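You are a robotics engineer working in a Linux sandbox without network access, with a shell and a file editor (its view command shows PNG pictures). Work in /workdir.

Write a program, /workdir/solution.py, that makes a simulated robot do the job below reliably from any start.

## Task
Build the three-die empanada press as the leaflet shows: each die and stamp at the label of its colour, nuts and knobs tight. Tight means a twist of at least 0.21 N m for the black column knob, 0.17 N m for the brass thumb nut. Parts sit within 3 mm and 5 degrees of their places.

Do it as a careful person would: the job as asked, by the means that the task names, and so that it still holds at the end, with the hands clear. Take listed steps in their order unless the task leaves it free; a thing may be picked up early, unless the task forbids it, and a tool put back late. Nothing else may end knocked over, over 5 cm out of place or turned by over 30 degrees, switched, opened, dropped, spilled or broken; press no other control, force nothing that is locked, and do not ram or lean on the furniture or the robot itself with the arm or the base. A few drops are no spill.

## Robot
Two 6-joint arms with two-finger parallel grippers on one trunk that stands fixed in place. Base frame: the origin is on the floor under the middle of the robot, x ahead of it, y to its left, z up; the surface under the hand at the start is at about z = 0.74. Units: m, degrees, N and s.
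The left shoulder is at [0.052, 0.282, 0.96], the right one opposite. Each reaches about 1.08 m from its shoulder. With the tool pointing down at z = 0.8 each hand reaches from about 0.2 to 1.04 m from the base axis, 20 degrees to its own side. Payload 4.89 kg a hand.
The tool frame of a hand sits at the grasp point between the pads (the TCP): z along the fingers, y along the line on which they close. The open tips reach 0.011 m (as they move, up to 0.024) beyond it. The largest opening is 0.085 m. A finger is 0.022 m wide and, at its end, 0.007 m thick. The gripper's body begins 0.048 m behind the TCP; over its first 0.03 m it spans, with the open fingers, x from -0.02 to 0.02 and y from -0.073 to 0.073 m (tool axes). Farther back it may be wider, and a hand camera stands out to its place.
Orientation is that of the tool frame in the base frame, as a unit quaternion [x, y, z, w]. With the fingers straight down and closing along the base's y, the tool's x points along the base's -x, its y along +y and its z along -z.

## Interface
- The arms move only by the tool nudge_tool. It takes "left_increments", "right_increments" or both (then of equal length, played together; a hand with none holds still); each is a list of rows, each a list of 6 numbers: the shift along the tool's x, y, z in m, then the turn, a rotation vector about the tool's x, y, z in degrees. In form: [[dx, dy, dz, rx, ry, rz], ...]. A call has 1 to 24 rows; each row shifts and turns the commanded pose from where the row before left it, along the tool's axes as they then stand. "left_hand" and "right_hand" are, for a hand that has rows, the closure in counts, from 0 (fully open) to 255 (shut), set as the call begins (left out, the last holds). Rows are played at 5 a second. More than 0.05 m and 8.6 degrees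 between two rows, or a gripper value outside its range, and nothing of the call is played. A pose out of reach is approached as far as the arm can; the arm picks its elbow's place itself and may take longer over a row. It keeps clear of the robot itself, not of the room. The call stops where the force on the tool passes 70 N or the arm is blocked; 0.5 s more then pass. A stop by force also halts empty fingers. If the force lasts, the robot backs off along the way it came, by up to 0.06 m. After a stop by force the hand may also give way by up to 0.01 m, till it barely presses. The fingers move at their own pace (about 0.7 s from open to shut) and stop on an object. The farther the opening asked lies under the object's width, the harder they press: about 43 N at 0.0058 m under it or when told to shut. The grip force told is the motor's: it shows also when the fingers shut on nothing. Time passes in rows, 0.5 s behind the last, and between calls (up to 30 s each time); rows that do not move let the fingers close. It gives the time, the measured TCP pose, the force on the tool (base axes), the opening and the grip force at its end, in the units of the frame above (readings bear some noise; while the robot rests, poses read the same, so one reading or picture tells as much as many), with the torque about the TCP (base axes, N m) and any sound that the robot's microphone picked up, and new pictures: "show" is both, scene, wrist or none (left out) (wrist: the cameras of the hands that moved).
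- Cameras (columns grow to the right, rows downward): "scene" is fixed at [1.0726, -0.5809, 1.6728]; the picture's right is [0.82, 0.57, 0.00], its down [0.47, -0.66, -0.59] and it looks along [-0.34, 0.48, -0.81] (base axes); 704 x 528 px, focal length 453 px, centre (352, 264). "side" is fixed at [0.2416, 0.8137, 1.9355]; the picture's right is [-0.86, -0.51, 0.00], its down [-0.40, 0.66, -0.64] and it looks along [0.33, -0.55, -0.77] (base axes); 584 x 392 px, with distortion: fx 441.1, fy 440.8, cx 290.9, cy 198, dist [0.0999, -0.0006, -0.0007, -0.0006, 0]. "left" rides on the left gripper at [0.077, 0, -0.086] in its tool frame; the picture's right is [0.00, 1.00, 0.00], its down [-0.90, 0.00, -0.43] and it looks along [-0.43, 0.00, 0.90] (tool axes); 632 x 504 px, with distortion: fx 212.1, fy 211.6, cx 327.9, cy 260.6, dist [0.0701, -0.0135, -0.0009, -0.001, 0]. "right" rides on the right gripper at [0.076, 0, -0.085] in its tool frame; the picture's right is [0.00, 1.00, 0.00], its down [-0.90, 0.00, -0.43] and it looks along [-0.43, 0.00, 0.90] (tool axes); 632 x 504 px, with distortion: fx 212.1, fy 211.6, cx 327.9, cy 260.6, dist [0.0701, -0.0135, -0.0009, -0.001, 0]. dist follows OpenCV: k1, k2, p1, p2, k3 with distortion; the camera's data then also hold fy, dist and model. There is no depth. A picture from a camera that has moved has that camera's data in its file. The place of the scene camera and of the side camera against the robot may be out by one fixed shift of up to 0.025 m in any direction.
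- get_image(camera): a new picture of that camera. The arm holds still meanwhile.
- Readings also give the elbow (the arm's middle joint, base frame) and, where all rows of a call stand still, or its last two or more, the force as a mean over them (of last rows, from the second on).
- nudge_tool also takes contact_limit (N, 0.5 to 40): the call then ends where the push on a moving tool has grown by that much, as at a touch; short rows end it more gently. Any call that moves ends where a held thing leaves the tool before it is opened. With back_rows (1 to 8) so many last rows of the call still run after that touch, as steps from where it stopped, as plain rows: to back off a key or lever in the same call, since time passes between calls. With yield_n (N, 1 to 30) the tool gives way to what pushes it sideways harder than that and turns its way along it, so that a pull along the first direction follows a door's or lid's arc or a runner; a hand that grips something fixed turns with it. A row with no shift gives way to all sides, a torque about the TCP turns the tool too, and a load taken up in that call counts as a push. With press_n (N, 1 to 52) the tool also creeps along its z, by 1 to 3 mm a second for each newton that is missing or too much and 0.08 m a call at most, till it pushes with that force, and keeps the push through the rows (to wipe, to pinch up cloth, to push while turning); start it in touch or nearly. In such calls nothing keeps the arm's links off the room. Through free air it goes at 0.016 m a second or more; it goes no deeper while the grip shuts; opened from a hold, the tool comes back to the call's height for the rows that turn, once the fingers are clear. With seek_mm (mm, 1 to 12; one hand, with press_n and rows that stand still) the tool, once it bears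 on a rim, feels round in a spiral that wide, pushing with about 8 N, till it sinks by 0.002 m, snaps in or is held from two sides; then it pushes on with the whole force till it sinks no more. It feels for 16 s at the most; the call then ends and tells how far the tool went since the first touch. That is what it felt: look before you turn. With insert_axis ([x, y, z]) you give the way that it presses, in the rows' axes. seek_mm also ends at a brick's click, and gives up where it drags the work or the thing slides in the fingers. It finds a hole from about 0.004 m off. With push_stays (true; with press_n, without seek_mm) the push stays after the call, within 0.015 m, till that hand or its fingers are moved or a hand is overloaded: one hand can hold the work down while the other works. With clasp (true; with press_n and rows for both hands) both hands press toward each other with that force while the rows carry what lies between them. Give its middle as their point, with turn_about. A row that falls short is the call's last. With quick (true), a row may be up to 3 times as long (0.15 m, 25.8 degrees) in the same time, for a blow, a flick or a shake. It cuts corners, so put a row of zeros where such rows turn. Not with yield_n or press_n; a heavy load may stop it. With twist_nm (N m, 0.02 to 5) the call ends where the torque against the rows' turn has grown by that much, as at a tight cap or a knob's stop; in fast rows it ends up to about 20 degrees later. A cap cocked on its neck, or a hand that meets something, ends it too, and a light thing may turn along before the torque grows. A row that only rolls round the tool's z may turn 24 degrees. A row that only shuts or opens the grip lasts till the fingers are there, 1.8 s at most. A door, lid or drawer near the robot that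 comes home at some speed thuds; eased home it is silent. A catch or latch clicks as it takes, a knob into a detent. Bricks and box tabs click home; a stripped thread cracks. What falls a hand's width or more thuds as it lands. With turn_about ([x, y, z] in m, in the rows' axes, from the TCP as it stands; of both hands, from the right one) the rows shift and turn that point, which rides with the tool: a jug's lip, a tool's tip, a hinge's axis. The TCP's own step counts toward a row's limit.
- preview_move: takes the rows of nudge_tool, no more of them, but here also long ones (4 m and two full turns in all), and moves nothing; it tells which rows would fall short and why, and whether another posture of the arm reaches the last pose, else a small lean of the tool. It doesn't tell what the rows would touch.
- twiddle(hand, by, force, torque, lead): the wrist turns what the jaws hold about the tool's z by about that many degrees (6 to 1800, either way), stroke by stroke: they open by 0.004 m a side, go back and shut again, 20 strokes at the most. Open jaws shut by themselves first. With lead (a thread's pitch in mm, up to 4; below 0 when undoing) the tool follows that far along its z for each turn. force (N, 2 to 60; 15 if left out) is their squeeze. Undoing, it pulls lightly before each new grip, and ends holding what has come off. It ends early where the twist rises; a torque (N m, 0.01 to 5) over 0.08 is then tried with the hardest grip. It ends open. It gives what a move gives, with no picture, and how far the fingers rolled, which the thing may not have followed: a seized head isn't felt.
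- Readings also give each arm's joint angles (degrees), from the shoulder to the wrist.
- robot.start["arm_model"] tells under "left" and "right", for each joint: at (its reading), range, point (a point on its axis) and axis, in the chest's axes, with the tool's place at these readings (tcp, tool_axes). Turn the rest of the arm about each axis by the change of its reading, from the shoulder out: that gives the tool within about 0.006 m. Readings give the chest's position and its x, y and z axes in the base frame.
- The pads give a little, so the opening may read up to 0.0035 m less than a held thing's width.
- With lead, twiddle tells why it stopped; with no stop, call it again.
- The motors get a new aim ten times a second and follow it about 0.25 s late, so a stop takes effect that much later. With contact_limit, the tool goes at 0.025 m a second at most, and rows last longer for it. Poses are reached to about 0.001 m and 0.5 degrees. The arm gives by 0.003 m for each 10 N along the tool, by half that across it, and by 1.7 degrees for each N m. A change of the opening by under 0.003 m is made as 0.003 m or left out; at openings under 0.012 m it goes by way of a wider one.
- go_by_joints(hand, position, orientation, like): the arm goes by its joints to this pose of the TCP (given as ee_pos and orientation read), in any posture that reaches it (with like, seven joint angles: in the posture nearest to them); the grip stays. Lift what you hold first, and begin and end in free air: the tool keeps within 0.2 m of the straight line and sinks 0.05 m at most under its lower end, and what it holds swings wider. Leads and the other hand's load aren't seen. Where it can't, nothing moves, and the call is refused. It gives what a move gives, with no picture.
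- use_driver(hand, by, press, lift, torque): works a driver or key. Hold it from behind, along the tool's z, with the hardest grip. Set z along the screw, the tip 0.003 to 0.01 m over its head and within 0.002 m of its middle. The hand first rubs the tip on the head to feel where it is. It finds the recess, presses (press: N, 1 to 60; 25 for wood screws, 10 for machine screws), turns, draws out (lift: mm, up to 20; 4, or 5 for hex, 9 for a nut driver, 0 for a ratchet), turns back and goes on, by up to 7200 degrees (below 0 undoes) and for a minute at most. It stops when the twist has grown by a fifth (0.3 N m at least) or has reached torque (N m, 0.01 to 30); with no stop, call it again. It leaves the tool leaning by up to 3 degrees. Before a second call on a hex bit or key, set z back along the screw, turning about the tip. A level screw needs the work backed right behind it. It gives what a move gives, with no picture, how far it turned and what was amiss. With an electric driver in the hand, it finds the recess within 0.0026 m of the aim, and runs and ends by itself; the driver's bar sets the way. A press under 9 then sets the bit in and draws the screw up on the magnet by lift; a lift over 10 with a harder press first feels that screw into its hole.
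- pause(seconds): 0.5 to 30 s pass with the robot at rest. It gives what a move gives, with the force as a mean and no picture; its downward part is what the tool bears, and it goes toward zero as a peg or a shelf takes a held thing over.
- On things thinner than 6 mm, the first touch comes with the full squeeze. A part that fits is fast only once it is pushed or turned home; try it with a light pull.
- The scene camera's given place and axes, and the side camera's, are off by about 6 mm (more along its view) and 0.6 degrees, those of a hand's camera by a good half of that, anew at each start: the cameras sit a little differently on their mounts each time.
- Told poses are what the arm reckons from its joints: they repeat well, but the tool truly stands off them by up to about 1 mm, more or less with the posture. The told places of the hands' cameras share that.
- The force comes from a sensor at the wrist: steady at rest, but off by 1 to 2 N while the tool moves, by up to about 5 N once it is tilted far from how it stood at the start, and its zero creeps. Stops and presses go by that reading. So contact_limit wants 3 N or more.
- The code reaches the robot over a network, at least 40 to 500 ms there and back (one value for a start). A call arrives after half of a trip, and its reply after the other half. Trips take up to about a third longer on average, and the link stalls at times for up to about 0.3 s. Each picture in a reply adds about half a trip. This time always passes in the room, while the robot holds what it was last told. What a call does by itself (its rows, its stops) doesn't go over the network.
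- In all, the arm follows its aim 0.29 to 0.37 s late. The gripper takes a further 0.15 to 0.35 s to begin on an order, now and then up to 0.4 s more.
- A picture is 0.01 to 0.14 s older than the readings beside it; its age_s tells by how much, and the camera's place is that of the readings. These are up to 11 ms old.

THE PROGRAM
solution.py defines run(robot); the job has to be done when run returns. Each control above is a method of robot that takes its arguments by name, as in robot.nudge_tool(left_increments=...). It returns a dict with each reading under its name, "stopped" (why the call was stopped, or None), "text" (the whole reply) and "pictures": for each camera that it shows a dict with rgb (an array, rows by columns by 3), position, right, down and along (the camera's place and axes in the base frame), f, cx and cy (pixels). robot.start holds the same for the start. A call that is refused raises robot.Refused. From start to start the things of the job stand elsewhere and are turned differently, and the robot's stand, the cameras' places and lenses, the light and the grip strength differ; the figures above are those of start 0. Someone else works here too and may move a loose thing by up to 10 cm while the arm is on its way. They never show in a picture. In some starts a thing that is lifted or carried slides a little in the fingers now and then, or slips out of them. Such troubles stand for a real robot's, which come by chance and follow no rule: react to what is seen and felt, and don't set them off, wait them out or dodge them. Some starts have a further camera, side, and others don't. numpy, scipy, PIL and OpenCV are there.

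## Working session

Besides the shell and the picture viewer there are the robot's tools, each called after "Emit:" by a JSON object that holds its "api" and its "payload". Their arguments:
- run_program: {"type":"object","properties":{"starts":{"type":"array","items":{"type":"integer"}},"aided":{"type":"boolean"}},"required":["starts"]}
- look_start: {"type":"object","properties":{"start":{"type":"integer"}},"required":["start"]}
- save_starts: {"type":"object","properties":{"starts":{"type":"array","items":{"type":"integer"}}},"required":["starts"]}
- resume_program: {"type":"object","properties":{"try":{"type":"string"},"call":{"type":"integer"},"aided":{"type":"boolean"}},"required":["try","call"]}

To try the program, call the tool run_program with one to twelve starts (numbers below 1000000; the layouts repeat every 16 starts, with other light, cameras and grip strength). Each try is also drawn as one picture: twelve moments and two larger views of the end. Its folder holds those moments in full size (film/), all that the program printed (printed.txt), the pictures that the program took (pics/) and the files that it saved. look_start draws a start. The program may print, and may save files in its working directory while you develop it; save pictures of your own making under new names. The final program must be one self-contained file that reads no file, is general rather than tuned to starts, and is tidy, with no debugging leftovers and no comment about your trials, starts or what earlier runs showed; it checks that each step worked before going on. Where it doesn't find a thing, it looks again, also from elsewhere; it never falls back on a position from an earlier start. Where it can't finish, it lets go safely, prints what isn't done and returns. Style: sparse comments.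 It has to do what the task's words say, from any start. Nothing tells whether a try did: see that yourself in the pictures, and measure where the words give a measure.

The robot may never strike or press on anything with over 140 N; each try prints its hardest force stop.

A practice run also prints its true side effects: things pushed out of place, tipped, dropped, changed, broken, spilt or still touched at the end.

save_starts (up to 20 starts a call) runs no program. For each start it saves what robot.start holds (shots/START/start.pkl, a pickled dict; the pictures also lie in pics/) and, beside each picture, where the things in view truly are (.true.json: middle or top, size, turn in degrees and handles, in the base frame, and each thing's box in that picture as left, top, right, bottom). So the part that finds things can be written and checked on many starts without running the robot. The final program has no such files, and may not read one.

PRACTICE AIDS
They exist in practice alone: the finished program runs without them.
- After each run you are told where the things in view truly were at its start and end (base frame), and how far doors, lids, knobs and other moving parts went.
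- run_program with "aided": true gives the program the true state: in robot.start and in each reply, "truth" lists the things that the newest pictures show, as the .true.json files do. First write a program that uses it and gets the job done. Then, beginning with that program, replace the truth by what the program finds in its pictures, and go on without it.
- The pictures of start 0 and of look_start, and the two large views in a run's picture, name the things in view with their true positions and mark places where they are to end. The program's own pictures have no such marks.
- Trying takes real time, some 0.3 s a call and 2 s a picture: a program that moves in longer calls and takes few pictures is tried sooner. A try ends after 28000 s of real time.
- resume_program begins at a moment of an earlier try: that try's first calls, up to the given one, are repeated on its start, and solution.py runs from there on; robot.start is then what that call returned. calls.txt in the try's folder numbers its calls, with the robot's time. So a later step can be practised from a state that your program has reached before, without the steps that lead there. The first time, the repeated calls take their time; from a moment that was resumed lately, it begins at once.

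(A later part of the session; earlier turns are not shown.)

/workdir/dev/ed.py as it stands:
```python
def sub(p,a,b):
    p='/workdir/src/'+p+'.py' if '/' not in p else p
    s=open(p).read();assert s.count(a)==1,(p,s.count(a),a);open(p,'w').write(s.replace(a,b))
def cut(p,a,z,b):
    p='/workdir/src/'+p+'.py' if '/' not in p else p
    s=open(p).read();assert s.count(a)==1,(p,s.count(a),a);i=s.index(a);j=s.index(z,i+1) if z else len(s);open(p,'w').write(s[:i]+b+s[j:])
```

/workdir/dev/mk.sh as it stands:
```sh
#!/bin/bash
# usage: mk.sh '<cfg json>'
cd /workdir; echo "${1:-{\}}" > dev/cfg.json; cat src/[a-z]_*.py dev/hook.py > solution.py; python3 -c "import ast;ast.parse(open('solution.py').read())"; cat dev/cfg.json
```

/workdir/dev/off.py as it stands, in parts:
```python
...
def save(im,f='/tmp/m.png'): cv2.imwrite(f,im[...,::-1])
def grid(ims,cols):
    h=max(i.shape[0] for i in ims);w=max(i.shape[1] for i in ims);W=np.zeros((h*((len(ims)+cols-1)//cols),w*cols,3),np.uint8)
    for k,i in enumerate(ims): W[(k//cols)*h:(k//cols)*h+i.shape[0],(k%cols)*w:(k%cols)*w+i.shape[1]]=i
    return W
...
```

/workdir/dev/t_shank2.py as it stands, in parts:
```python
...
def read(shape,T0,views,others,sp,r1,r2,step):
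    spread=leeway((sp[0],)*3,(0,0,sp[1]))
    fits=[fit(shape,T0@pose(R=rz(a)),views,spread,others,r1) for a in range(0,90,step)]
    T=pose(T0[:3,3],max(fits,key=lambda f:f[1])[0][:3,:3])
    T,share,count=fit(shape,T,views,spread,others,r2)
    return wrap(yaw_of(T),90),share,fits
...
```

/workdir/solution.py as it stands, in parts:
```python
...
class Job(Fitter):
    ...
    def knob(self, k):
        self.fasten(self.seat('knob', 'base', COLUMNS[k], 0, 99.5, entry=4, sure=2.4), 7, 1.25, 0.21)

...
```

View /workdir/runs/037_start107/film.png

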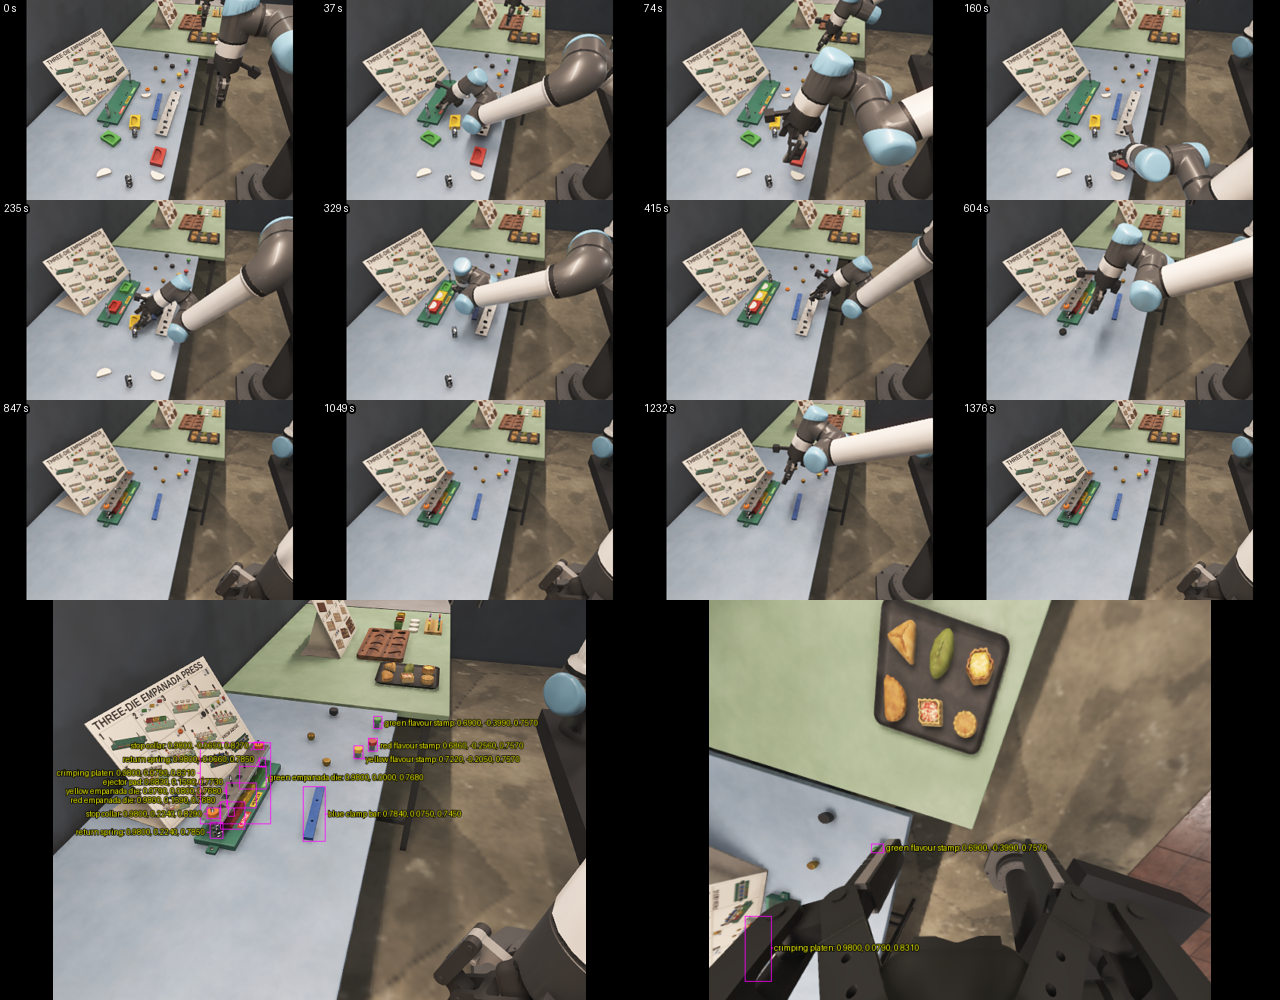

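```bash
cd /workdir; sed -n 194,238p runs/037_start107/calls.txt | awk '{printf "%s:%s ",$1,$2}'; cat > /tmp/a.py <<'E'
exec(open('/workdir/dev/off.py').read())
R='/workdir/runs/037_start107/pics/'
ims=[]
for n in (196,200,208,224,229,234):
    im=cv2.imread(R+'%03d_left.png'%n)[...,::-1];ims.append(cv2.resize(im[170:380,215:440],None,fx=2.4,fy=2.4,interpolation=cv2.INTER_CUBIC))
save(grid(ims,3))
E
python3 /tmp/a.py; grep -h -A7 "plan knob" runs/032_start7[25]/log.txt | cut -c1-150 | head -36
```

```text
194:654.6 195:655.9 196:658.6 197:661.8 198:665.6 199:668.8 200:671.5 201:675.1 202:678.0 203:688.9 204:691.6 205:694.8 206:698.3 207:701.3 208:712.5 209:715.9 210:719.8 211:722.8 212:725.7 213:735.2 214:742.7 215:747.0 216:749.9 217:752.7 218:755.2 219:759.4 220:769.9 221:775.6 222:778.8 223:784.5 224:786.3 225:792.1 226:793.0 227:796.2 228:800.4 229:806.0 230:810.8 231:816.5 232:817.5 233:823.2 234:824.2 235:827.4 236:847.4 237:852.3 238:856.9 189 588 plan knob (left,(0.00,0.00),7,45,180) -60 direct
192 602 refit knob [-1.3 -0.2] 0.00 0.88 37
195 608 grasp knob [-0.19 0.06 0.41] 31.10 43.80
197 614 hold knob [-0 0.18 -0.04] [-0.04 0.14 -0] 0.74 0.74 32
200 618 down 1.95 [0.009 0.778] [-0.1 -2.6 4]
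201 620 down 1.93 [-0.049 0.892] [-0.1 -3.3 1]
202    ! the left tool went since the first touch: [-0.0006, 0.0012, -0.0003] | stopped in row 2 (left hand): it sank and bears again, or is held from
202 625 seek 1.53 [-0.7 1.5] [0.1 -2.7 7.5]
--
264 810 plan knob (right,(0.00,0.00),7,45,180) 15 direct
266 820 refit knob [-0.177 -0.126] 0.00 0.81 37
269 826 grasp knob [0.01 0.42 0.21] 29.70 43.70
270 830 hold knob [-0.37 -0.37 -0.29] [0.05 -0.48 -0] 0.69 0.69 29
273 835 down -0.84 [-0.011 -0.161] [-1.6 -2.2 -1.3]
274 837 inspect knob [-0.2 0.08 -0.05] 0.31 -0.00 0.85 37
284 858 stroke right 136.00 -0.87 [0.09 0.1 0.07 0.08 0.06 0.04 0.02 0.01]
285 863 turn 0.00 136.17 0.02 31.60 False
--
139 400 plan knob (left,(0.00,0.00),7,45,180) -60 direct
142 414 refit knob [0.752 1.188] 0.00 0.87 35
145 420 grasp knob [0.53 0.31 0.51] 29.60 27.70
146 426 hold knob [0.07 0.31 -0.24] [-0.05 -0.34 -0] 0.73 0.73 25
149 430 down 0.88 [-0.374 -0.149] [-1.5 -0.6 -1.3]
150 432 inspect knob [-0.16 -0 0.13] 0.29 -0.00 0.83 34
161 455 stroke left 144.00 -0.68 [-0.17 -0.18 -0.2 -0.11 0.01 0.12 0.22 0.25 0.17]
162 460 turn 0.00 143.79 0.01 29.60 False
--
228 640 plan knob (right,(0.00,0.00),7,45,180) 15 direct
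230 649 refit knob [0.042 0.35] 0.00 0.91 24
233 656 grasp knob [0.14 0.09 0.01] 31.90 27.70
234 660 hold knob [-0.05 0.23 0.31] [-0.06 0.03 0] 0.68 0.68 20
236 664 down -0.10 [-0.26 0.821] [-4.9 2.9 -0.8]
237 666 inspect knob [-0.11 -0.05 0.78] 0.13 -0.00 0.96 24
246 684 stroke right 104.00 -0.68 [-0.26 -0.3 -0.28 -0.28 -0.25 -0.2 -0.01]
247 688 turn 0.00 103.58 -0.07 31.90 False
```

View /tmp/m.png

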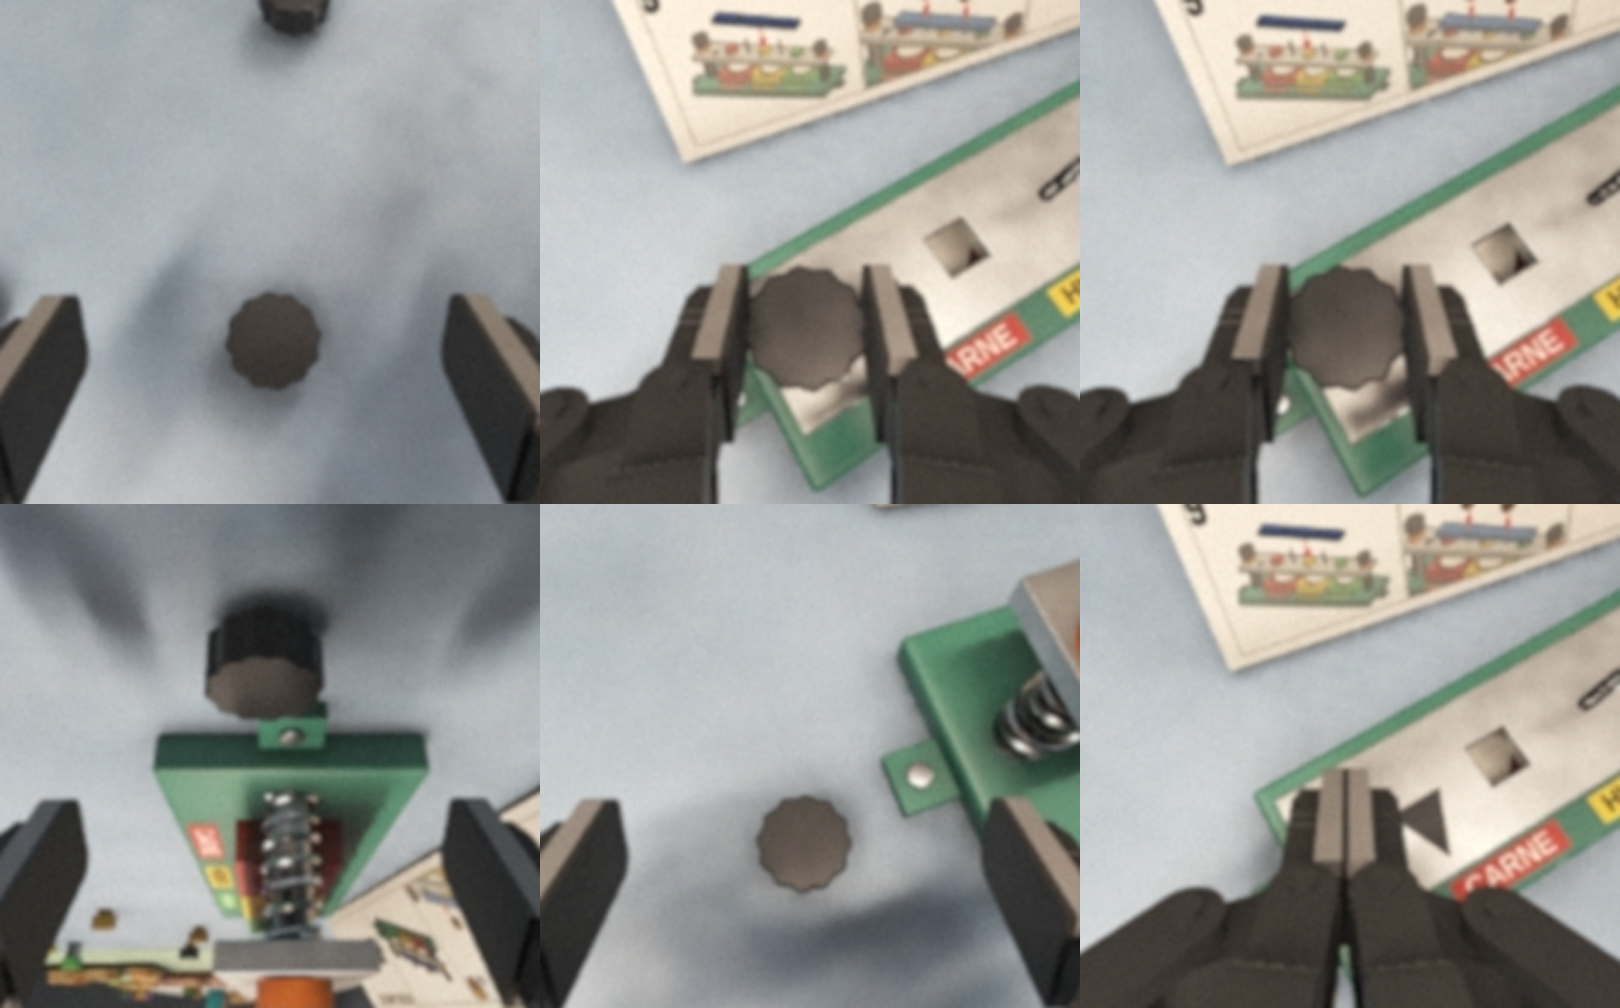

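```bash
cd /workdir; dev/mk.sh '{"until":"knob 1"}'; cat > /tmp/e.py <<'E'
import glob,re
out={'knob':[],'nut':[]}
for f in sorted(glob.glob('/workdir/runs/0[23]*/log.txt')):
    kind=None;seq=[]
    for l in open(f):
        w=l.split()
        if len(w)<4: continue
        if w[2]=='plan': arm=w[4][1] if w[3] in out else None
        if w[2]=='hold': kind=w[3];seq=[];dz=l.split('[')[1].split(']')[0].split()[2]
        if kind in out and w[2] in('down','seek'): seq.append((w[2][0],float(w[3]),float(l.split(']')[-2].split()[-1])))
        if kind in out and w[2] in('inspect','TROUBLE') and seq:
            out[kind].append((seq[-1][1],f.split('/')[-2][-7:],arm,dz,seq,l.split('[')[1].split(']')[0].split()[2] if '[' in l else l[:50]));seq=[];kind=None
import numpy as np
for k,v in out.items():
    g=np.array([x[0] for x in v]);print(k,len(g),g.mean().round(2),g.std().round(2),np.percentile(g,[0,5,50,95,100]).round(2))
    for x in sorted(v)[-7:]: print('  ',x[1:])
    print('  rim:',sorted(round(max(s[1] for s in x[4])-x[0],1) for x in v if max(s[1] for s in x[4])-x[0]>1.5),sorted(round(max(s[1] for s in x[4]),1) for x in v if max(s[1] for s in x[4])-x[0]>1.5))
E
python3 /tmp/e.py
```

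```text
{"until":"knob 1"}
knob 91 0.37 0.9 [-1.96 -1.04  0.42  1.68  2.18]
   ('start68', 'l', '0.21', [('d', 1.6, 0.2)], '2.5')
   ('start63', 'r', '0.22', [('d', 1.66, 2.5)], '-0.01')
   ('start80', 'l', '0.32', [('d', 1.82, 1.2), ('d', 1.82, 1.4), ('s', 1.71, 8.3)], '1.6')
   ('start83', 'r', '0.2', [('d', 1.81, 0.0), ('d', 1.72, 4.2)], '0.87')
   ('start74', 'r', '-0.36', [('d', 1.8, -2.6)], '1.3')
   ('start34', 'l', '0.28', [('d', 2.06, 0.5), ('d', 2.06, 0.2), ('s', 2.02, 7.3), ('s', 1.97, 6.8)], '1.4')
   ('start52', 'l', '0.81', [('d', 2.1, 0.5), ('d', 2.07, 1.0), ('s', 1.98, 7.3), ('s', 2.18, 7.3)], '2.4')
  rim: [] []
nut 86 -0.53 0.52 [-2.01 -1.37 -0.55  0.09  1.38]
   ('start21', 'l', '-0.56', [('d', 0.06, 4.6)], '-1.6')
   ('start35', 'l', '-0.11', [('d', 0.08, 0.2)], '0.24')
   ('start51', 'r', '0.21', [('d', 0.09, 1.6)], '-0.69')
   ('start80', 'l', '0.06', [('d', 0.31, 0.4)], '-0.34')
   ('start79', 'l', '-0.43', [('d', 0.69, 1.4)], '0.71')
   ('start63', 'r', '0.63', [('d', 0.72, 3.3)], '-0.21')
   ('start21', 'r', '-0.3', [('d', 3.81, -1.3), ('s', 1.38, 5.3)], '-0.8')
  rim: [2.4, 2.5, 3.4] [1.9, 2.5, 3.8]
```

Emit:
{"api": "run_program", "payload": {"starts": [107]}}

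```text
start 107: the program ran to its end; ended at 718 s after 243 calls; force stops 0; side effects: none; picture: runs/038_start107/film.png
truly, at the start (base frame, m): red empanada die middle [0.703, 0.371, 0.75], turned -91.0 degrees; ejector pad middle [0.688, 0.452, 0.746], turned 172.0 degrees; red flavour stamp middle [0.686, -0.256, 0.757], turned -168.0 degrees; yellow empanada die middle [0.854, 0.215, 0.75], turned -75.0 degrees; ejector pad middle [0.883, 0.483, 0.746], turned 34.0 degrees; yellow flavour stamp middle [0.722, -0.205, 0.757], turned -104.0 degrees; green empanada die middle [0.923, 0.333, 0.75], turned -20.0 degrees; ejector pad middle [0.862, 0.013, 0.746], turned -152.0 degrees; green flavour stamp middle [0.69, -0.399, 0.757], turned 99.0 degrees; crimping platen middle [0.715, 0.104, 0.763], turned -92.0 degrees; blue clamp bar middle [0.784, 0.075, 0.745], turned -85.0 degrees; return spring middle [0.775, 0.504, 0.767], turned 97.0 degrees; stop collar middle [0.692, -0.127, 0.744], turned -177.0 degrees; return spring middle [0.83, 0.289, 0.767], turned -107.0 degrees; stop collar middle [0.873, -0.048, 0.744], turned -147.0 degrees; black column knob middle [0.785, -0.317, 0.751], turned -83.0 degrees
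truly, at the end (base frame, m): red empanada die middle [0.98, 0.16, 0.768], turned -90.0 degrees; ejector pad middle [0.984, 0.08, 0.773], turned -90.0 degrees; red flavour stamp middle [0.686, -0.256, 0.757], turned -168.0 degrees; yellow empanada die middle [0.98, 0.08, 0.768], turned -90.0 degrees; ejector pad middle [0.984, 0.16, 0.773], turned -90.0 degrees; yellow flavour stamp middle [0.722, -0.205, 0.757], turned -104.0 degrees; green empanada die middle [0.98, 0.0, 0.768], turned -90.0 degrees; ejector pad middle [0.984, 0.0, 0.773], turned -90.0 degrees; green flavour stamp middle [0.69, -0.399, 0.757], turned 99.0 degrees; crimping platen middle [0.98, 0.079, 0.831], turned -90.0 degrees; blue clamp bar middle [0.784, 0.075, 0.745], turned -85.0 degrees; return spring middle [0.981, 0.225, 0.785], turned 83.0 degrees; stop collar middle [0.98, -0.066, 0.827], turned -175.0 degrees; return spring middle [0.979, -0.065, 0.785], turned -149.0 degrees; stop collar middle [0.98, 0.225, 0.828], turned -133.0 degrees; black column knob middle [0.98, 0.225, 0.844], turned -78.0 degrees
```

```bash
cd /workdir; cp dev/clean_037.py solution.py; awk '/DONE platen/{f=1} f' runs/038_start107/log.txt | cut -c1-170 | head -32; grep " touch" runs/038_start107/log.txt | cut -c1-60; for s in 023_start25 026_start34 027_start52 032_start80; do grep -h -A9 "plan knob (left" runs/$s/log.txt | grep "grasp\|hold\|down\|seek\|inspect" | cut -c1-90; done
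```

```text
126 390 DONE platen cpu 53
126 390 plan collar (left,(0.00,0.00),1.50,45,180) 0 direct
127 395 refit collar [-0.379 -0.944] 0.00 0.92
130 400 grasp collar [-0.33 0.46 -0.32] 25.20 40.80
131 404 hold collar [-0.1 0.3 -1.4] [-0.03 0.87 0] 0.90 0.90 38
134 410 down -0.76 [0.291 0.403] [2.6 -1.2 -1]
135 412 inspect collar [0.4 -0 -3.3] 0.83 -0.00 0.91
135 412 DONE collar 1 cpu 55
135 412 plan collar (right,(0.00,0.00),1.50,45,180) 30 direct
138 426 refit collar [-0.32 0.675] 0.00 0.95
141 431 grasp collar [-0.89 -0.71 0.28] 24.50 40.60
142 435 hold collar [-0.44 -0.18 -0.76] [0.02 0.19 0] 0.83 0.83 36
144 440 down -1.52 [-0.159 0.003] [2.4 1.3 0.3]
145 442 inspect collar [-0.1 0.4 -2.2] 0.64 -0.00 0.89
145 442 DONE collar 2 cpu 57
145 442 plan knob (left,(0.00,0.00),7,45,180) -60 direct
148 456 refit knob [0.041 -0.668] 0.00 0.86
151 462 grasp knob [-0.06 -0.35 -0.29] 29.50 40.80
152 467 hold knob [0.69 0.17 0.05] [-0.01 -0.33 0] 0.68 0.68 29
155 472 down 1.17 [-0.154 0.366] [2.6 -1.5 -0.2]
156 474 inspect knob [0.35 -0.41 -0.38] 0.67 0.00 0.77
167 498 stroke left 144.00 -0.68 [0.11 0.17 0.19 0.19 0.1 0.03 -0.02 -0.03 -0.02]
168 504 turn 0.00 143.81 0.01 29.50 False
170 513 turn 143.81 144.04 -0.01 30.00 False
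172    ! stopped in row 19 (left hand): the torque grew by the amount asked; the commanded pose is now the measured one
172 523 turn 287.85 143.98 0.01 31.20 True
174 532 turn 431.83 143.93 -0.03 31.90 False
176 543 turn 575.76 143.73 -0.05 31.70 False
178    ! stopped in row 19 (left hand): the torque grew by the amount asked; the commanded pose is now the measured one
178 554 turn 719.49 143.67 -0.04 30.00 True
180 564 turn 863.16 143.58 -0.01 29.50 False
182    ! stopped in row 19 (left hand): the torque grew by the amount asked; the commanded pose is now the measured one
11 36 touch -0.54 [2.6 -1.1 0.4]
21 67 touch -0.71 [3.9 2.3 0.7]
39    ! the left tool went since the first touch: [0.0015, -
61 214 touch -0.24 [1.6 -1.1 0]
73 246 touch -0.14 [1.4 -0.6 0.1]
85 277 touch -0.27 [1.3 -1.1 0.2]
96 304 touch -0.17 [1.9 -1.1 -0.5]
242 717 touch 0.10 [1.5 -1.9 0.5]
176 556 grasp knob [-0.02 -0.53 0.01] 31.20 29.90
177 562 hold knob [0.2 0.2 -1.1] [-0.03 0.56 -0] 0.74 0.74 28
180 567 down -0.46 [0.228 -0.425] [-1 -0.7 1.2]
181 570 inspect knob [0.5 -0.4 -3.5] 1.00 0.00 0.90 37
186 586 grasp knob [-0.24 -0.19 -0.29] 29.60 29.50
306 1076 grasp knob [-0.11 0.14 -0.69] 30.80 26.90
307 1080 hold knob [-0.44 0.05 0.28] [-0 0.59 -0] 0.77 0.77 34
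309 1084 down 2.06 [0.065 -0.461] [1.4 -0.2 0.5]
310 1086 down 2.06 [0.065 -0.461] [2 -0.1 0.2]
311 1092 seek 2.02 [-0.731 -0.784] [0.3 -2.1 7.3]
312 1099 seek 1.97 [-0.6 -0.764] [-0.1 0.5 6.8]
197 582 grasp knob [0.24 0.13 -0.59] 31.20 41.70
198 588 hold knob [-0.32 0.01 0.81] [0.03 0.28 0] 0.83 0.83 31
200 591 down 2.10 [-0.015 -0.687] [0.6 1.1 0.5]
201 592 down 2.07 [-0.082 -0.753] [0.2 1.1 1]
202 597 seek 1.98 [-0.38 -0.801] [1.6 1.2 7.3]
203 601 seek 2.18 [-0.473 -0.326] [-2.8 1.8 7.3]
173 509 grasp knob [0.42 -0.21 0.01] 31.90 27.70
174 514 hold knob [-0.12 0.18 0.32] [-0.05 0.1 0] 0.94 0.94 20
177 518 down 1.82 [0.008 -0.069] [-1.7 -1.9 1.2]
178 519 down 1.82 [0.009 -0.06] [-1.3 -2 1.4]
179 524 seek 1.71 [0.027 -0.079] [-2.6 -1.3 8.3]
180 527 inspect knob [-0.1 -0.3 1.6] 0.21 0.00 0.93 24
```

```bash
cd /workdir; python3 - <<'E'
exec(open('/workdir/dev/ed.py').read())
sub('g_steps',"99.5, entry=4, sure=2.4)","99.5, entry=4, sure=3.4)")
E
python3 dev/final.py; diff dev/clean_037.py solution.py; cp solution.py dev/clean_039.py; grep -c "CFG\|self.note" solution.py
```

```text
2326 lines
2242c2242
<         self.fasten(self.seat('knob', 'base', COLUMNS[k], 0, 99.5, entry=4, sure=2.4), 7, 1.25, 0.21)
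---
>         self.fasten(self.seat('knob', 'base', COLUMNS[k], 0, 99.5, entry=4, sure=3.4), 7, 1.25, 0.21)
0
```

Emit:
{"api": "run_program", "payload": {"starts": [108,109,110,111,112,113,114,115,116,117]}}

```text
start 108: the program ran to its end; ended at 1737 s after 606 calls; force stops 0; side effects: none; picture: runs/039_start108/film.png
truly, at the start (base frame, m): red empanada die middle [0.639, 0.205, 0.75], turned -92.0 degrees; ejector pad middle [0.835, -0.007, 0.746], turned -88.0 degrees; red flavour stamp middle [0.661, -0.261, 0.757], turned 121.0 degrees; yellow empanada die middle [0.758, 0.143, 0.75], turned -76.0 degrees; ejector pad middle [0.615, 0.364, 0.746], turned -88.0 degrees; yellow flavour stamp middle [0.767, -0.364, 0.757], turned 140.0 degrees; green empanada die middle [0.89, 0.308, 0.75], turned 77.0 degrees; ejector pad middle [0.728, 0.427, 0.746], turned -127.0 degrees; green flavour stamp middle [0.646, -0.364, 0.757], turned -175.0 degrees; crimping platen middle [0.666, -0.054, 0.763], turned -93.0 degrees; blue clamp bar middle [0.757, -0.097, 0.745], turned 105.0 degrees; return spring middle [0.875, 0.219, 0.767], turned 78.0 degrees; stop collar middle [0.638, -0.518, 0.744], turned 94.0 degrees; return spring middle [0.824, 0.118, 0.767], turned 28.0 degrees; stop collar middle [0.829, -0.447, 0.744], turned -73.0 degrees; black column knob middle [0.699, -0.42, 0.751], turned -90.0 degrees
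truly, at the end (base frame, m): red empanada die middle [0.93, 0.009, 0.768], turned -90.0 degrees; ejector pad middle [0.933, -0.151, 0.773], turned -90.0 degrees; red flavour stamp middle [0.93, 0.009, 0.818], turned 179.0 degrees; yellow empanada die middle [0.93, -0.07, 0.768], turned -90.0 degrees; ejector pad middle [0.934, -0.07, 0.773], turned -90.0 degrees; yellow flavour stamp middle [0.93, -0.07, 0.818], turned -180.0 degrees; green empanada die middle [0.93, -0.151, 0.768], turned -90.0 degrees; ejector pad middle [0.932, 0.009, 0.773], turned -90.0 degrees; green flavour stamp middle [0.931, -0.151, 0.818], turned 178.0 degrees; crimping platen middle [0.93, -0.07, 0.831], turned -90.0 degrees; blue clamp bar middle [0.93, -0.07, 0.84], turned 90.0 degrees; return spring middle [0.931, 0.075, 0.785], turned 78.0 degrees; stop collar middle [0.93, -0.215, 0.827], turned 110.0 degrees; return spring middle [0.93, -0.215, 0.785], turned 18.0 degrees; stop collar middle [0.93, 0.075, 0.828], turned -43.0 degrees; black column knob middle [0.93, 0.075, 0.844], turned -89.0 degrees
knob 2: the knob slipped out of the right hand
the press is built

start 109: the program ran to its end; ended at 445 s after 120 calls; force stops 0; side effects: none; picture: runs/039_start109/film.png
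truly, at the start (base frame, m): red empanada die middle [0.716, 0.122, 0.75], turned 150.0 degrees; ejector pad middle [1.013, 0.201, 0.746], turned 98.0 degrees; red flavour stamp middle [0.681, -0.309, 0.757], turned -100.0 degrees; yellow empanada die middle [0.83, 0.128, 0.75], turned 76.0 degrees; ejector pad middle [0.672, 0.394, 0.746], turned 17.0 degrees; yellow flavour stamp middle [0.759, -0.381, 0.757], turned -86.0 degrees; green empanada die middle [0.862, 0.322, 0.75], turned -68.0 degrees; ejector pad middle [0.637, 0.213, 0.746], turned -101.0 degrees; green flavour stamp middle [0.749, -0.469, 0.757], turned -34.0 degrees; crimping platen middle [0.652, -0.105, 0.763], turned -88.0 degrees; blue clamp bar middle [0.759, -0.108, 0.745], turned 84.0 degrees; return spring middle [0.836, 0.025, 0.767], turned 24.0 degrees; stop collar middle [0.778, -0.293, 0.744], turned 82.0 degrees; return spring middle [0.827, 0.434, 0.767], turned 91.0 degrees; stop collar middle [0.644, -0.501, 0.744], turned -176.0 degrees; black column knob middle [0.662, -0.419, 0.751], turned -66.0 degrees
truly, at the end (base frame, m): red empanada die middle [0.93, 0.01, 0.768], turned -90.0 degrees; ejector pad middle [1.013, 0.201, 0.746], turned 98.0 degrees; red flavour stamp middle [0.681, -0.309, 0.757], turned -100.0 degrees; yellow empanada die middle [0.93, -0.07, 0.768], turned -89.0 degrees; ejector pad middle [0.935, 0.012, 0.778], turned -101.0 degrees; yellow flavour stamp middle [0.759, -0.381, 0.757], turned -86.0 degrees; green empanada die middle [0.93, -0.15, 0.768], turned -90.0 degrees; ejector pad middle [0.637, 0.213, 0.746], turned -101.0 degrees; green flavour stamp middle [0.749, -0.469, 0.757], turned -34.0 degrees; crimping platen middle [0.652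, -0.105, 0.763], turned -88.0 degrees; blue clamp bar middle [0.759, -0.108, 0.745], turned 84.0 degrees; return spring middle [0.836, 0.025, 0.767], turned 24.0 degrees; stop collar middle [0.778, -0.293, 0.744], turned 82.0 degrees; return spring middle [0.827, 0.434, 0.767], turned 91.0 degrees; stop collar middle [0.644, -0.501, 0.744], turned -176.0 degrees; black column knob middle [0.662, -0.419, 0.751], turned -66.0 degrees
pad 1: the pad slipped out of the left hand
pad 1: no hand gets at the pad as it lies
pad 1: no hand gets at the pad as it lies
pad 1: no hand gets at the pad as it lies
pad 1: no hand gets at the pad as it lies
pad 1: no hand gets at the pad as it lies
not done: pad 1, pad 2, pad 3, spring 1, spring 2, platen, collar 1, collar 2, knob 1, knob 2, look at the platen, stamp 1, stamp 2, stamp 3, bar, nut 1, nut 2

start 110: the program ran to its end; ended at 1794 s after 659 calls; force stops 0; side effects: none; picture: runs/039_start110/film.png
truly, at the start (base frame, m): red empanada die middle [0.737, 0.329, 0.75], turned -68.0 degrees; ejector pad middle [0.862, 0.32, 0.746], turned -123.0 degrees; red flavour stamp middle [0.842, -0.209, 0.757], turned -147.0 degrees; yellow empanada die middle [0.961, 0.392, 0.75], turned -109.0 degrees; ejector pad middle [0.916, 0.132, 0.746], turned -147.0 degrees; yellow flavour stamp middle [0.731, -0.18, 0.757], turned -12.0 degrees; green empanada die middle [0.795, 0.442, 0.75], turned 34.0 degrees; ejector pad middle [0.938, 0.51, 0.746], turned -32.0 degrees; green flavour stamp middle [0.734, -0.234, 0.757], turned 120.0 degrees; crimping platen middle [0.732, 0.092, 0.763], turned -93.0 degrees; blue clamp bar middle [0.891, -0.013, 0.745], turned -90.0 degrees; return spring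 middle [0.84, 0.522, 0.767], turned -79.0 degrees; stop collar middle [0.955, -0.251, 0.744], turned 169.0 degrees; return spring middle [0.717, 0.484, 0.767], turned -90.0 degrees; stop collar middle [0.945, -0.188, 0.744], turned -13.0 degrees; black column knob middle [0.908, -0.302, 0.751], turned -102.0 degrees
truly, at the end (base frame, m): red empanada die middle [1.03, 0.16, 0.768], turned -90.0 degrees; ejector pad middle [1.033, 0.079, 0.773], turned -89.0 degrees; red flavour stamp middle [1.03, 0.159, 0.818], turned -92.0 degrees; yellow empanada die middle [1.03, 0.08, 0.768], turned -90.0 degrees; ejector pad middle [1.033, -0.001, 0.773], turned -89.0 degrees; yellow flavour stamp middle [1.029, 0.079, 0.818], turned 0.0 degrees; green empanada die middle [1.031, 0.0, 0.768], turned -90.0 degrees; ejector pad middle [1.033, 0.159, 0.773], turned -90.0 degrees; green flavour stamp middle [1.03, -0.001, 0.818], turned 178.0 degrees; crimping platen middle [1.03, 0.079, 0.831], turned -90.0 degrees; blue clamp bar middle [1.029, 0.079, 0.84], turned 90.0 degrees; return spring middle [1.03, 0.225, 0.785], turned -93.0 degrees; stop collar middle [1.03, -0.065, 0.827], turned 161.0 degrees; return spring middle [1.03, -0.067, 0.785], turned -120.0 degrees; stop collar middle [1.029, 0.225, 0.828], turned -3.0 degrees; black column knob middle [1.03, -0.065, 0.842], turned 169.0 degrees
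the press is built

start 111: the program ran to its end; ended at 1714 s after 665 calls; force stops 0; side effects: none; picture: runs/039_start111/film.png
truly, at the start (base frame, m): red empanada die middle [0.714, 0.347, 0.75], turned -167.0 degrees; ejector pad middle [0.948, 0.32, 0.746], turned -133.0 degrees; red flavour stamp middle [0.706, -0.238, 0.757], turned -135.0 degrees; yellow empanada die middle [0.727, 0.181, 0.75], turned -84.0 degrees; ejector pad middle [0.777, 0.055, 0.746], turned 68.0 degrees; yellow flavour stamp middle [0.66, -0.361, 0.757], turned 46.0 degrees; green empanada die middle [0.815, 0.139, 0.75], turned -90.0 degrees; ejector pad middle [0.972, 0.192, 0.746], turned 130.0 degrees; green flavour stamp middle [0.725, -0.404, 0.757], turned -50.0 degrees; crimping platen middle [0.632, -0.091, 0.763], turned -91.0 degrees; blue clamp bar middle [0.796, -0.13, 0.745], turned 92.0 degrees; return spring middle [0.799, 0.372, 0.767], turned 60.0 degrees; stop collar middle [0.698, -0.09, 0.744], turned -160.0 degrees; return spring middle [0.75, 0.257, 0.767], turned -38.0 degrees; stop collar middle [0.796, -0.273, 0.744], turned -33.0 degrees; black column knob middle [0.892, -0.352, 0.751], turned 75.0 degrees
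truly, at the end (base frame, m): red empanada die middle [0.93, 0.01, 0.768], turned -90.0 degrees; ejector pad middle [0.933, 0.009, 0.773], turned -88.0 degrees; red flavour stamp middle [0.93, 0.008, 0.818], turned -90.0 degrees; yellow empanada die middle [0.93, -0.07, 0.768], turned -90.0 degrees; ejector pad middle [0.933, -0.15, 0.773], turned -90.0 degrees; yellow flavour stamp middle [0.93, -0.071, 0.818], turned 90.0 degrees; green empanada die middle [0.929, -0.15, 0.768], turned -90.0 degrees; ejector pad middle [0.934, -0.071, 0.773], turned -90.0 degrees; green flavour stamp middle [0.93, -0.151, 0.818], turned 0.0 degrees; crimping platen middle [0.93, -0.071, 0.831], turned -90.0 degrees; blue clamp bar middle [0.93, -0.07, 0.84], turned 90.0 degrees; return spring middle [0.93, 0.075, 0.785], turned 44.0 degrees; stop collar middle [0.93, 0.074, 0.828], turned -146.0 degrees; return spring middle [0.93, -0.216, 0.785], turned -68.0 degrees; stop collar middle [0.93, -0.215, 0.827], turned -47.0 degrees; black column knob middle [0.93, 0.075, 0.844], turned 76.0 degrees
the press is built

start 112: the program ran to its end; ended at 1807 s after 694 calls; force stops 0; side effects: none; picture: runs/039_start112/film.png
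truly, at the start (base frame, m): red empanada die middle [0.641, 0.282, 0.75], turned 66.0 degrees; ejector pad middle [0.69, 0.385, 0.746], turned -113.0 degrees; red flavour stamp middle [0.678, -0.203, 0.757], turned -96.0 degrees; yellow empanada die middle [0.819, 0.201, 0.75], turned -90.0 degrees; ejector pad middle [0.664, 0.489, 0.746], turned -178.0 degrees; yellow flavour stamp middle [0.661, -0.132, 0.757], turned -109.0 degrees; green empanada die middle [0.866, 0.427, 0.75], turned -62.0 degrees; ejector pad middle [0.829, 0.059, 0.746], turned -105.0 degrees; green flavour stamp middle [0.684, -0.329, 0.757], turned -7.0 degrees; crimping platen middle [0.733, 0.043, 0.763], turned -92.0 degrees; blue clamp bar middle [0.908, 0.304, 0.745], turned -9.0 degrees; return spring middle [0.791, 0.45, 0.767], turned 59.0 degrees; stop collar middle [0.879, -0.502, 0.744], turned 31.0 degrees; return spring middle [0.648, 0.539, 0.767], turned -130.0 degrees; stop collar middle [0.65, -0.412, 0.744], turned -113.0 degrees; black column knob middle [0.873, -0.345, 0.751], turned 14.0 degrees
truly, at the end (base frame, m): red empanada die middle [0.931, 0.11, 0.768], turned -90.0 degrees; ejector pad middle [0.933, 0.03, 0.773], turned -89.0 degrees; red flavour stamp middle [0.93, 0.109, 0.818], turned -89.0 degrees; yellow empanada die middle [0.93, 0.03, 0.768], turned -90.0 degrees; ejector pad middle [0.934, 0.11, 0.773], turned -90.0 degrees; yellow flavour stamp middle [0.93, 0.029, 0.818], turned -89.0 degrees; green empanada die middle [0.93, -0.051, 0.768], turned -90.0 degrees; ejector pad middle [0.934, -0.051, 0.773], turned -90.0 degrees; green flavour stamp middle [0.93, -0.05, 0.818], turned 0.0 degrees; crimping platen middle [0.93, 0.029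, 0.831], turned -90.0 degrees; blue clamp bar middle [0.929, 0.029, 0.84], turned -90.0 degrees; return spring middle [0.927, -0.115, 0.785], turned 62.0 degrees; stop collar middle [0.93, -0.116, 0.827], turned 51.0 degrees; return spring middle [0.93, 0.175, 0.785], turned -164.0 degrees; stop collar middle [0.93, 0.174, 0.828], turned -68.0 degrees; black column knob middle [0.93, -0.115, 0.843], turned 32.0 degrees
die 2: the yellow die slipped out of the right hand
the press is built

start 113: the program ran to its end; ended at 1893 s after 594 calls; force stops 0; side effects: none; picture: runs/039_start113/film.png
truly, at the start (base frame, m): red empanada die middle [0.754, 0.375, 0.75], turned -84.0 degrees; ejector pad middle [0.885, 0.11, 0.746], turned 86.0 degrees; red flavour stamp middle [0.775, -0.259, 0.757], turned 58.0 degrees; yellow empanada die middle [0.778, 0.278, 0.75], turned -94.0 degrees; ejector pad middle [0.937, 0.472, 0.746], turned 96.0 degrees; yellow flavour stamp middle [0.744, -0.201, 0.757], turned 44.0 degrees; green empanada die middle [0.96, 0.351, 0.75], turned 16.0 degrees; ejector pad middle [0.7, 0.273, 0.746], turned -115.0 degrees; green flavour stamp middle [0.717, -0.264, 0.757], turned 162.0 degrees; crimping platen middle [0.74, 0.051, 0.763], turned -83.0 degrees; blue clamp bar middle [0.891, -0.053, 0.745], turned -74.0 degrees; return spring middle [0.933, 0.229, 0.767], turned -96.0 degrees; stop collar middle [0.834, -0.343, 0.744], turned -126.0 degrees; return spring middle [0.938, 0.286, 0.767], turned -61.0 degrees; stop collar middle [0.971, -0.219, 0.744], turned 61.0 degrees; black column knob middle [0.816, -0.402, 0.751], turned -35.0 degrees
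truly, at the end (base frame, m): red empanada die middle [0.98, 0.109, 0.768], turned -91.0 degrees; ejector pad middle [0.983, -0.051, 0.773], turned -90.0 degrees; red flavour stamp middle [0.98, 0.11, 0.818], turned 92.0 degrees; yellow empanada die middle [0.98, 0.03, 0.768], turned -90.0 degrees; ejector pad middle [0.983, 0.108, 0.773], turned -90.0 degrees; yellow flavour stamp middle [0.979, 0.031, 0.818], turned 90.0 degrees; green empanada die middle [0.98, -0.05, 0.768], turned -90.0 degrees; ejector pad middle [0.984, 0.029, 0.773], turned -90.0 degrees; green flavour stamp middle [0.98, -0.05, 0.818], turned 179.0 degrees; crimping platen middle [0.98, 0.03, 0.831], turned -90.0 degrees; blue clamp bar middle [0.979, 0.03, 0.84], turned 90.0 degrees; return spring middle [0.979, -0.115, 0.785], turned -112.0 degrees; stop collar middle [0.98, -0.115, 0.827], turned -112.0 degrees; return spring middle [0.98, 0.175, 0.785], turned -60.0 degrees; stop collar middle [0.979, 0.175, 0.828], turned 34.0 degrees; black column knob middle [0.98, 0.175, 0.844], turned -135.0 degrees
die 2: the yellow die slipped out of the right hand
pad 1: the pad slipped out of the left hand
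the press is built

start 114: the program ran to its end; ended at 2179 s after 790 calls; force stops 0; side effects: none; picture: runs/039_start114/film.png
truly, at the start (base frame, m): red empanada die middle [0.71, 0.379, 0.75], turned -85.0 degrees; ejector pad middle [0.998, 0.494, 0.746], turned 146.0 degrees; red flavour stamp middle [0.7, -0.101, 0.757], turned 65.0 degrees; yellow empanada die middle [0.797, 0.254, 0.75], turned -55.0 degrees; ejector pad middle [0.677, 0.605, 0.746], turned -78.0 degrees; yellow flavour stamp middle [0.707, -0.047, 0.757], turned 177.0 degrees; green empanada die middle [0.852, 0.362, 0.75], turned -39.0 degrees; ejector pad middle [0.695, 0.483, 0.746], turned -58.0 degrees; green flavour stamp middle [0.792, -0.235, 0.757], turned -144.0 degrees; crimping platen middle [0.686, 0.159, 0.763], turned -90.0 degrees; blue clamp bar middle [0.872, -0.019, 0.745], turned -104.0 degrees; return spring middle [0.646, 0.542, 0.767], turned -13.0 degrees; stop collar middle [0.758, 0.017, 0.744], turned 25.0 degrees; return spring middle [0.903, 0.258, 0.767], turned -19.0 degrees; stop collar middle [0.899, -0.241, 0.744], turned -106.0 degrees; black column knob middle [0.872, -0.338, 0.751], turned 153.0 degrees
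truly, at the end (base frame, m): red empanada die middle [0.979, 0.21, 0.768], turned -90.0 degrees; ejector pad middle [0.982, 0.13, 0.773], turned -89.0 degrees; red flavour stamp middle [0.98, 0.21, 0.818], turned 91.0 degrees; yellow empanada die middle [0.98, 0.13, 0.768], turned -90.0 degrees; ejector pad middle [0.982, 0.211, 0.773], turned -90.0 degrees; yellow flavour stamp middle [0.979, 0.13, 0.818], turned 180.0 degrees; green empanada die middle [0.98, 0.05, 0.768], turned -90.0 degrees; ejector pad middle [0.983, 0.05, 0.773], turned -93.0 degrees; green flavour stamp middle [0.979, 0.05, 0.818], turned -90.0 degrees; crimping platen middle [0.979, 0.13, 0.831], turned -90.0 degrees; blue clamp bar middle [0.979, 0.13, 0.84], turned -90.0 degrees; return spring middle [0.98, 0.275, 0.785], turned -14.0 degrees; stop collar middle [0.98, 0.275, 0.828], turned 39.0 degrees; return spring middle [0.981, -0.014, 0.785], turned -35.0 degrees; stop collar middle [0.98, -0.015, 0.827], turned -91.0 degrees; black column knob middle [0.98, 0.275, 0.844], turned 58.0 degrees
die 3: the green die slipped out of the left hand
pad 2: the pad slipped out of the left hand
spring 1: the spring slipped out of the left hand
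bar: the bar is not in its place
bar: the bar is not in its place
nut 2: the nut slipped out of the left hand
the press is built

start 115: the program ran to its end; ended at 2042 s after 723 calls; force stops 0; side effects: none; picture: runs/039_start115/film.png
truly, at the start (base frame, m): red empanada die middle [0.661, 0.243, 0.75], turned -95.0 degrees; ejector pad middle [0.966, 0.368, 0.746], turned -155.0 degrees; red flavour stamp middle [0.706, -0.283, 0.757], turned -180.0 degrees; yellow empanada die middle [0.802, 0.131, 0.75], turned -88.0 degrees; ejector pad middle [0.773, 0.223, 0.746], turned 58.0 degrees; yellow flavour stamp middle [0.631, -0.294, 0.757], turned -100.0 degrees; green empanada die middle [0.986, 0.263, 0.75], turned 33.0 degrees; ejector pad middle [0.653, 0.526, 0.746], turned 103.0 degrees; green flavour stamp middle [0.694, -0.353, 0.757], turned 132.0 degrees; crimping platen middle [0.637, -0.004, 0.763], turned -94.0 degrees; blue clamp bar middle [0.768, -0.145, 0.745], turned -74.0 degrees; return spring middle [0.853, 0.46, 0.767], turned 160.0 degrees; stop collar middle [0.781, -0.396, 0.744], turned -105.0 degrees; return spring middle [0.765, 0.447, 0.767], turned 81.0 degrees; stop collar middle [0.841, -0.16, 0.744], turned 74.0 degrees; black column knob middle [0.836, -0.446, 0.751], turned 135.0 degrees
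truly, at the end (base frame, m): red empanada die middle [0.93, 0.06, 0.768], turned -90.0 degrees; ejector pad middle [0.932, -0.021, 0.773], turned -90.0 degrees; red flavour stamp middle [0.93, 0.06, 0.818], turned -179.0 degrees; yellow empanada die middle [0.929, -0.02, 0.768], turned -90.0 degrees; ejector pad middle [0.933, -0.101, 0.773], turned -90.0 degrees; yellow flavour stamp middle [0.93, -0.021, 0.818], turned -91.0 degrees; green empanada die middle [0.929, -0.1, 0.768], turned -90.0 degrees; ejector pad middle [0.932, 0.06, 0.773], turned 91.0 degrees; green flavour stamp middle [0.929, -0.101, 0.818], turned 180.0 degrees; crimping platen middle [0.93, -0.02, 0.831], turned -90.0 degrees; blue clamp bar middle [0.931, -0.02, 0.84], turned -91.0 degrees; return spring middle [0.93, 0.125, 0.785], turned 147.0 degrees; stop collar middle [0.93, -0.165, 0.827], turned -99.0 degrees; return spring middle [0.929, -0.166, 0.785], turned 81.0 degrees; stop collar middle [0.929, 0.124, 0.828], turned 81.0 degrees; black column knob middle [0.93, -0.165, 0.842], turned 40.0 degrees
pad 1: the pad slipped out of the left hand
stamp 1: the red stamp did not go in
stamp 3: the green stamp slipped out of the right hand
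the press is built

start 116: the program ran to its end; ended at 1993 s after 722 calls; force stops 0; side effects: none; picture: runs/039_start116/film.png
truly, at the start (base frame, m): red empanada die middle [0.691, 0.326, 0.75], turned -72.0 degrees; ejector pad middle [0.829, 0.508, 0.746], turned 169.0 degrees; red flavour stamp middle [0.734, -0.192, 0.757], turned 23.0 degrees; yellow empanada die middle [0.78, 0.358, 0.75], turned -73.0 degrees; ejector pad middle [0.726, 0.578, 0.746], turned -130.0 degrees; yellow flavour stamp middle [0.717, -0.136, 0.757], turned -108.0 degrees; green empanada die middle [0.901, 0.303, 0.75], turned 93.0 degrees; ejector pad middle [0.689, 0.502, 0.746], turned 116.0 degrees; green flavour stamp middle [0.701, -0.291, 0.757], turned -89.0 degrees; crimping platen middle [0.735, 0.084, 0.763], turned 100.0 degrees; blue clamp bar middle [0.854, 0.002, 0.745], turned -74.0 degrees; return spring middle [0.955, 0.393, 0.767], turned -126.0 degrees; stop collar middle [0.939, -0.196, 0.744], turned -137.0 degrees; return spring middle [0.76, 0.465, 0.767], turned 158.0 degrees; stop collar middle [0.811, -0.335, 0.744], turned -174.0 degrees; black column knob middle [0.792, -0.244, 0.751], turned -48.0 degrees
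truly, at the end (base frame, m): red empanada die middle [0.98, 0.159, 0.768], turned -91.0 degrees; ejector pad middle [0.984, 0.08, 0.773], turned 89.0 degrees; red flavour stamp middle [0.981, 0.159, 0.818], turned 0.0 degrees; yellow empanada die middle [0.98, 0.08, 0.768], turned -90.0 degrees; yellow flavour stamp middle [0.98, 0.08, 0.818], turned -90.0 degrees; green empanada die middle [0.98, -0.001, 0.768], turned -90.0 degrees; green flavour stamp middle [0.98, 0.0, 0.818], turned -92.0 degrees; crimping platen middle [0.98, 0.08, 0.831], turned -90.0 degrees; blue clamp bar middle [0.98, 0.079, 0.84], turned 90.0 degrees; return spring middle [0.981, -0.066, 0.785], turned -156.0 degrees; stop collar middle [0.98, 0.225, 0.828], turned -122.0 degrees; return spring middle [0.98, 0.224, 0.785], turned 143.0 degrees; stop collar middle [0.98, -0.066, 0.827], turned 177.0 degrees; black column knob middle [0.98, 0.225, 0.844], turned -43.0 degrees; brass thumb nut middle [0.98, 0.12, 0.854], turned 179.0 degrees; black column knob middle [0.98, -0.065, 0.843], turned 63.0 degrees
pad 1: the fingers missed the pad
pad 2: the pad slipped out of the left hand
the press is built

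start 117: the program ran to its end; ended at 1623 s after 545 calls; force stops 0; side effects: none; picture: runs/039_start117/film.png
truly, at the start (base frame, m): red empanada die middle [0.663, 0.246, 0.75], turned 73.0 degrees; ejector pad middle [0.788, 0.482, 0.746], turned 29.0 degrees; red flavour stamp middle [0.637, -0.215, 0.757], turned 48.0 degrees; yellow empanada die middle [0.738, 0.274, 0.75], turned 89.0 degrees; ejector pad middle [0.817, 0.279, 0.746], turned 85.0 degrees; yellow flavour stamp middle [0.706, -0.252, 0.757], turned -124.0 degrees; green empanada die middle [0.846, 0.189, 0.75], turned -133.0 degrees; ejector pad middle [0.879, 0.376, 0.746], turned 136.0 degrees; green flavour stamp middle [0.681, -0.306, 0.757], turned 16.0 degrees; crimping platen middle [0.652, -0.02, 0.763], turned -90.0 degrees; blue clamp bar middle [0.804, -0.048, 0.745], turned -108.0 degrees; return spring middle [0.789, 0.343, 0.767], turned 17.0 degrees; stop collar middle [0.87, -0.329, 0.744], turned 52.0 degrees; return spring middle [0.637, 0.481, 0.767], turned -172.0 degrees; stop collar middle [0.811, -0.179, 0.744], turned 2.0 degrees; black column knob middle [0.659, -0.362, 0.751], turned -128.0 degrees
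truly, at the end (base frame, m): red empanada die middle [0.93, 0.059, 0.768], turned -90.0 degrees; ejector pad middle [0.933, 0.059, 0.773], turned -90.0 degrees; red flavour stamp middle [0.93, 0.059, 0.818], turned 89.0 degrees; yellow empanada die middle [0.931, -0.02, 0.768], turned -90.0 degrees; ejector pad middle [0.934, -0.1, 0.773], turned -90.0 degrees; yellow flavour stamp middle [0.93, -0.021, 0.818], turned -92.0 degrees; green empanada die middle [0.931, -0.1, 0.768], turned -90.0 degrees; ejector pad middle [0.934, -0.02, 0.773], turned -90.0 degrees; green flavour stamp middle [0.929, -0.1, 0.818], turned 0.0 degrees; crimping platen middle [0.93, -0.021, 0.831], turned -90.0 degrees; blue clamp bar middle [0.931, -0.022, 0.84], turned -90.0 degrees; return spring middle [0.93, -0.164, 0.785], turned -12.0 degrees; stop collar middle [0.93, -0.165, 0.827], turned 66.0 degrees; return spring middle [0.931, 0.125, 0.785], turned 157.0 degrees; stop collar middle [0.93, 0.125, 0.828], turned 17.0 degrees; black column knob middle [0.93, 0.125, 0.844], turned -122.0 degrees
the press is built
```

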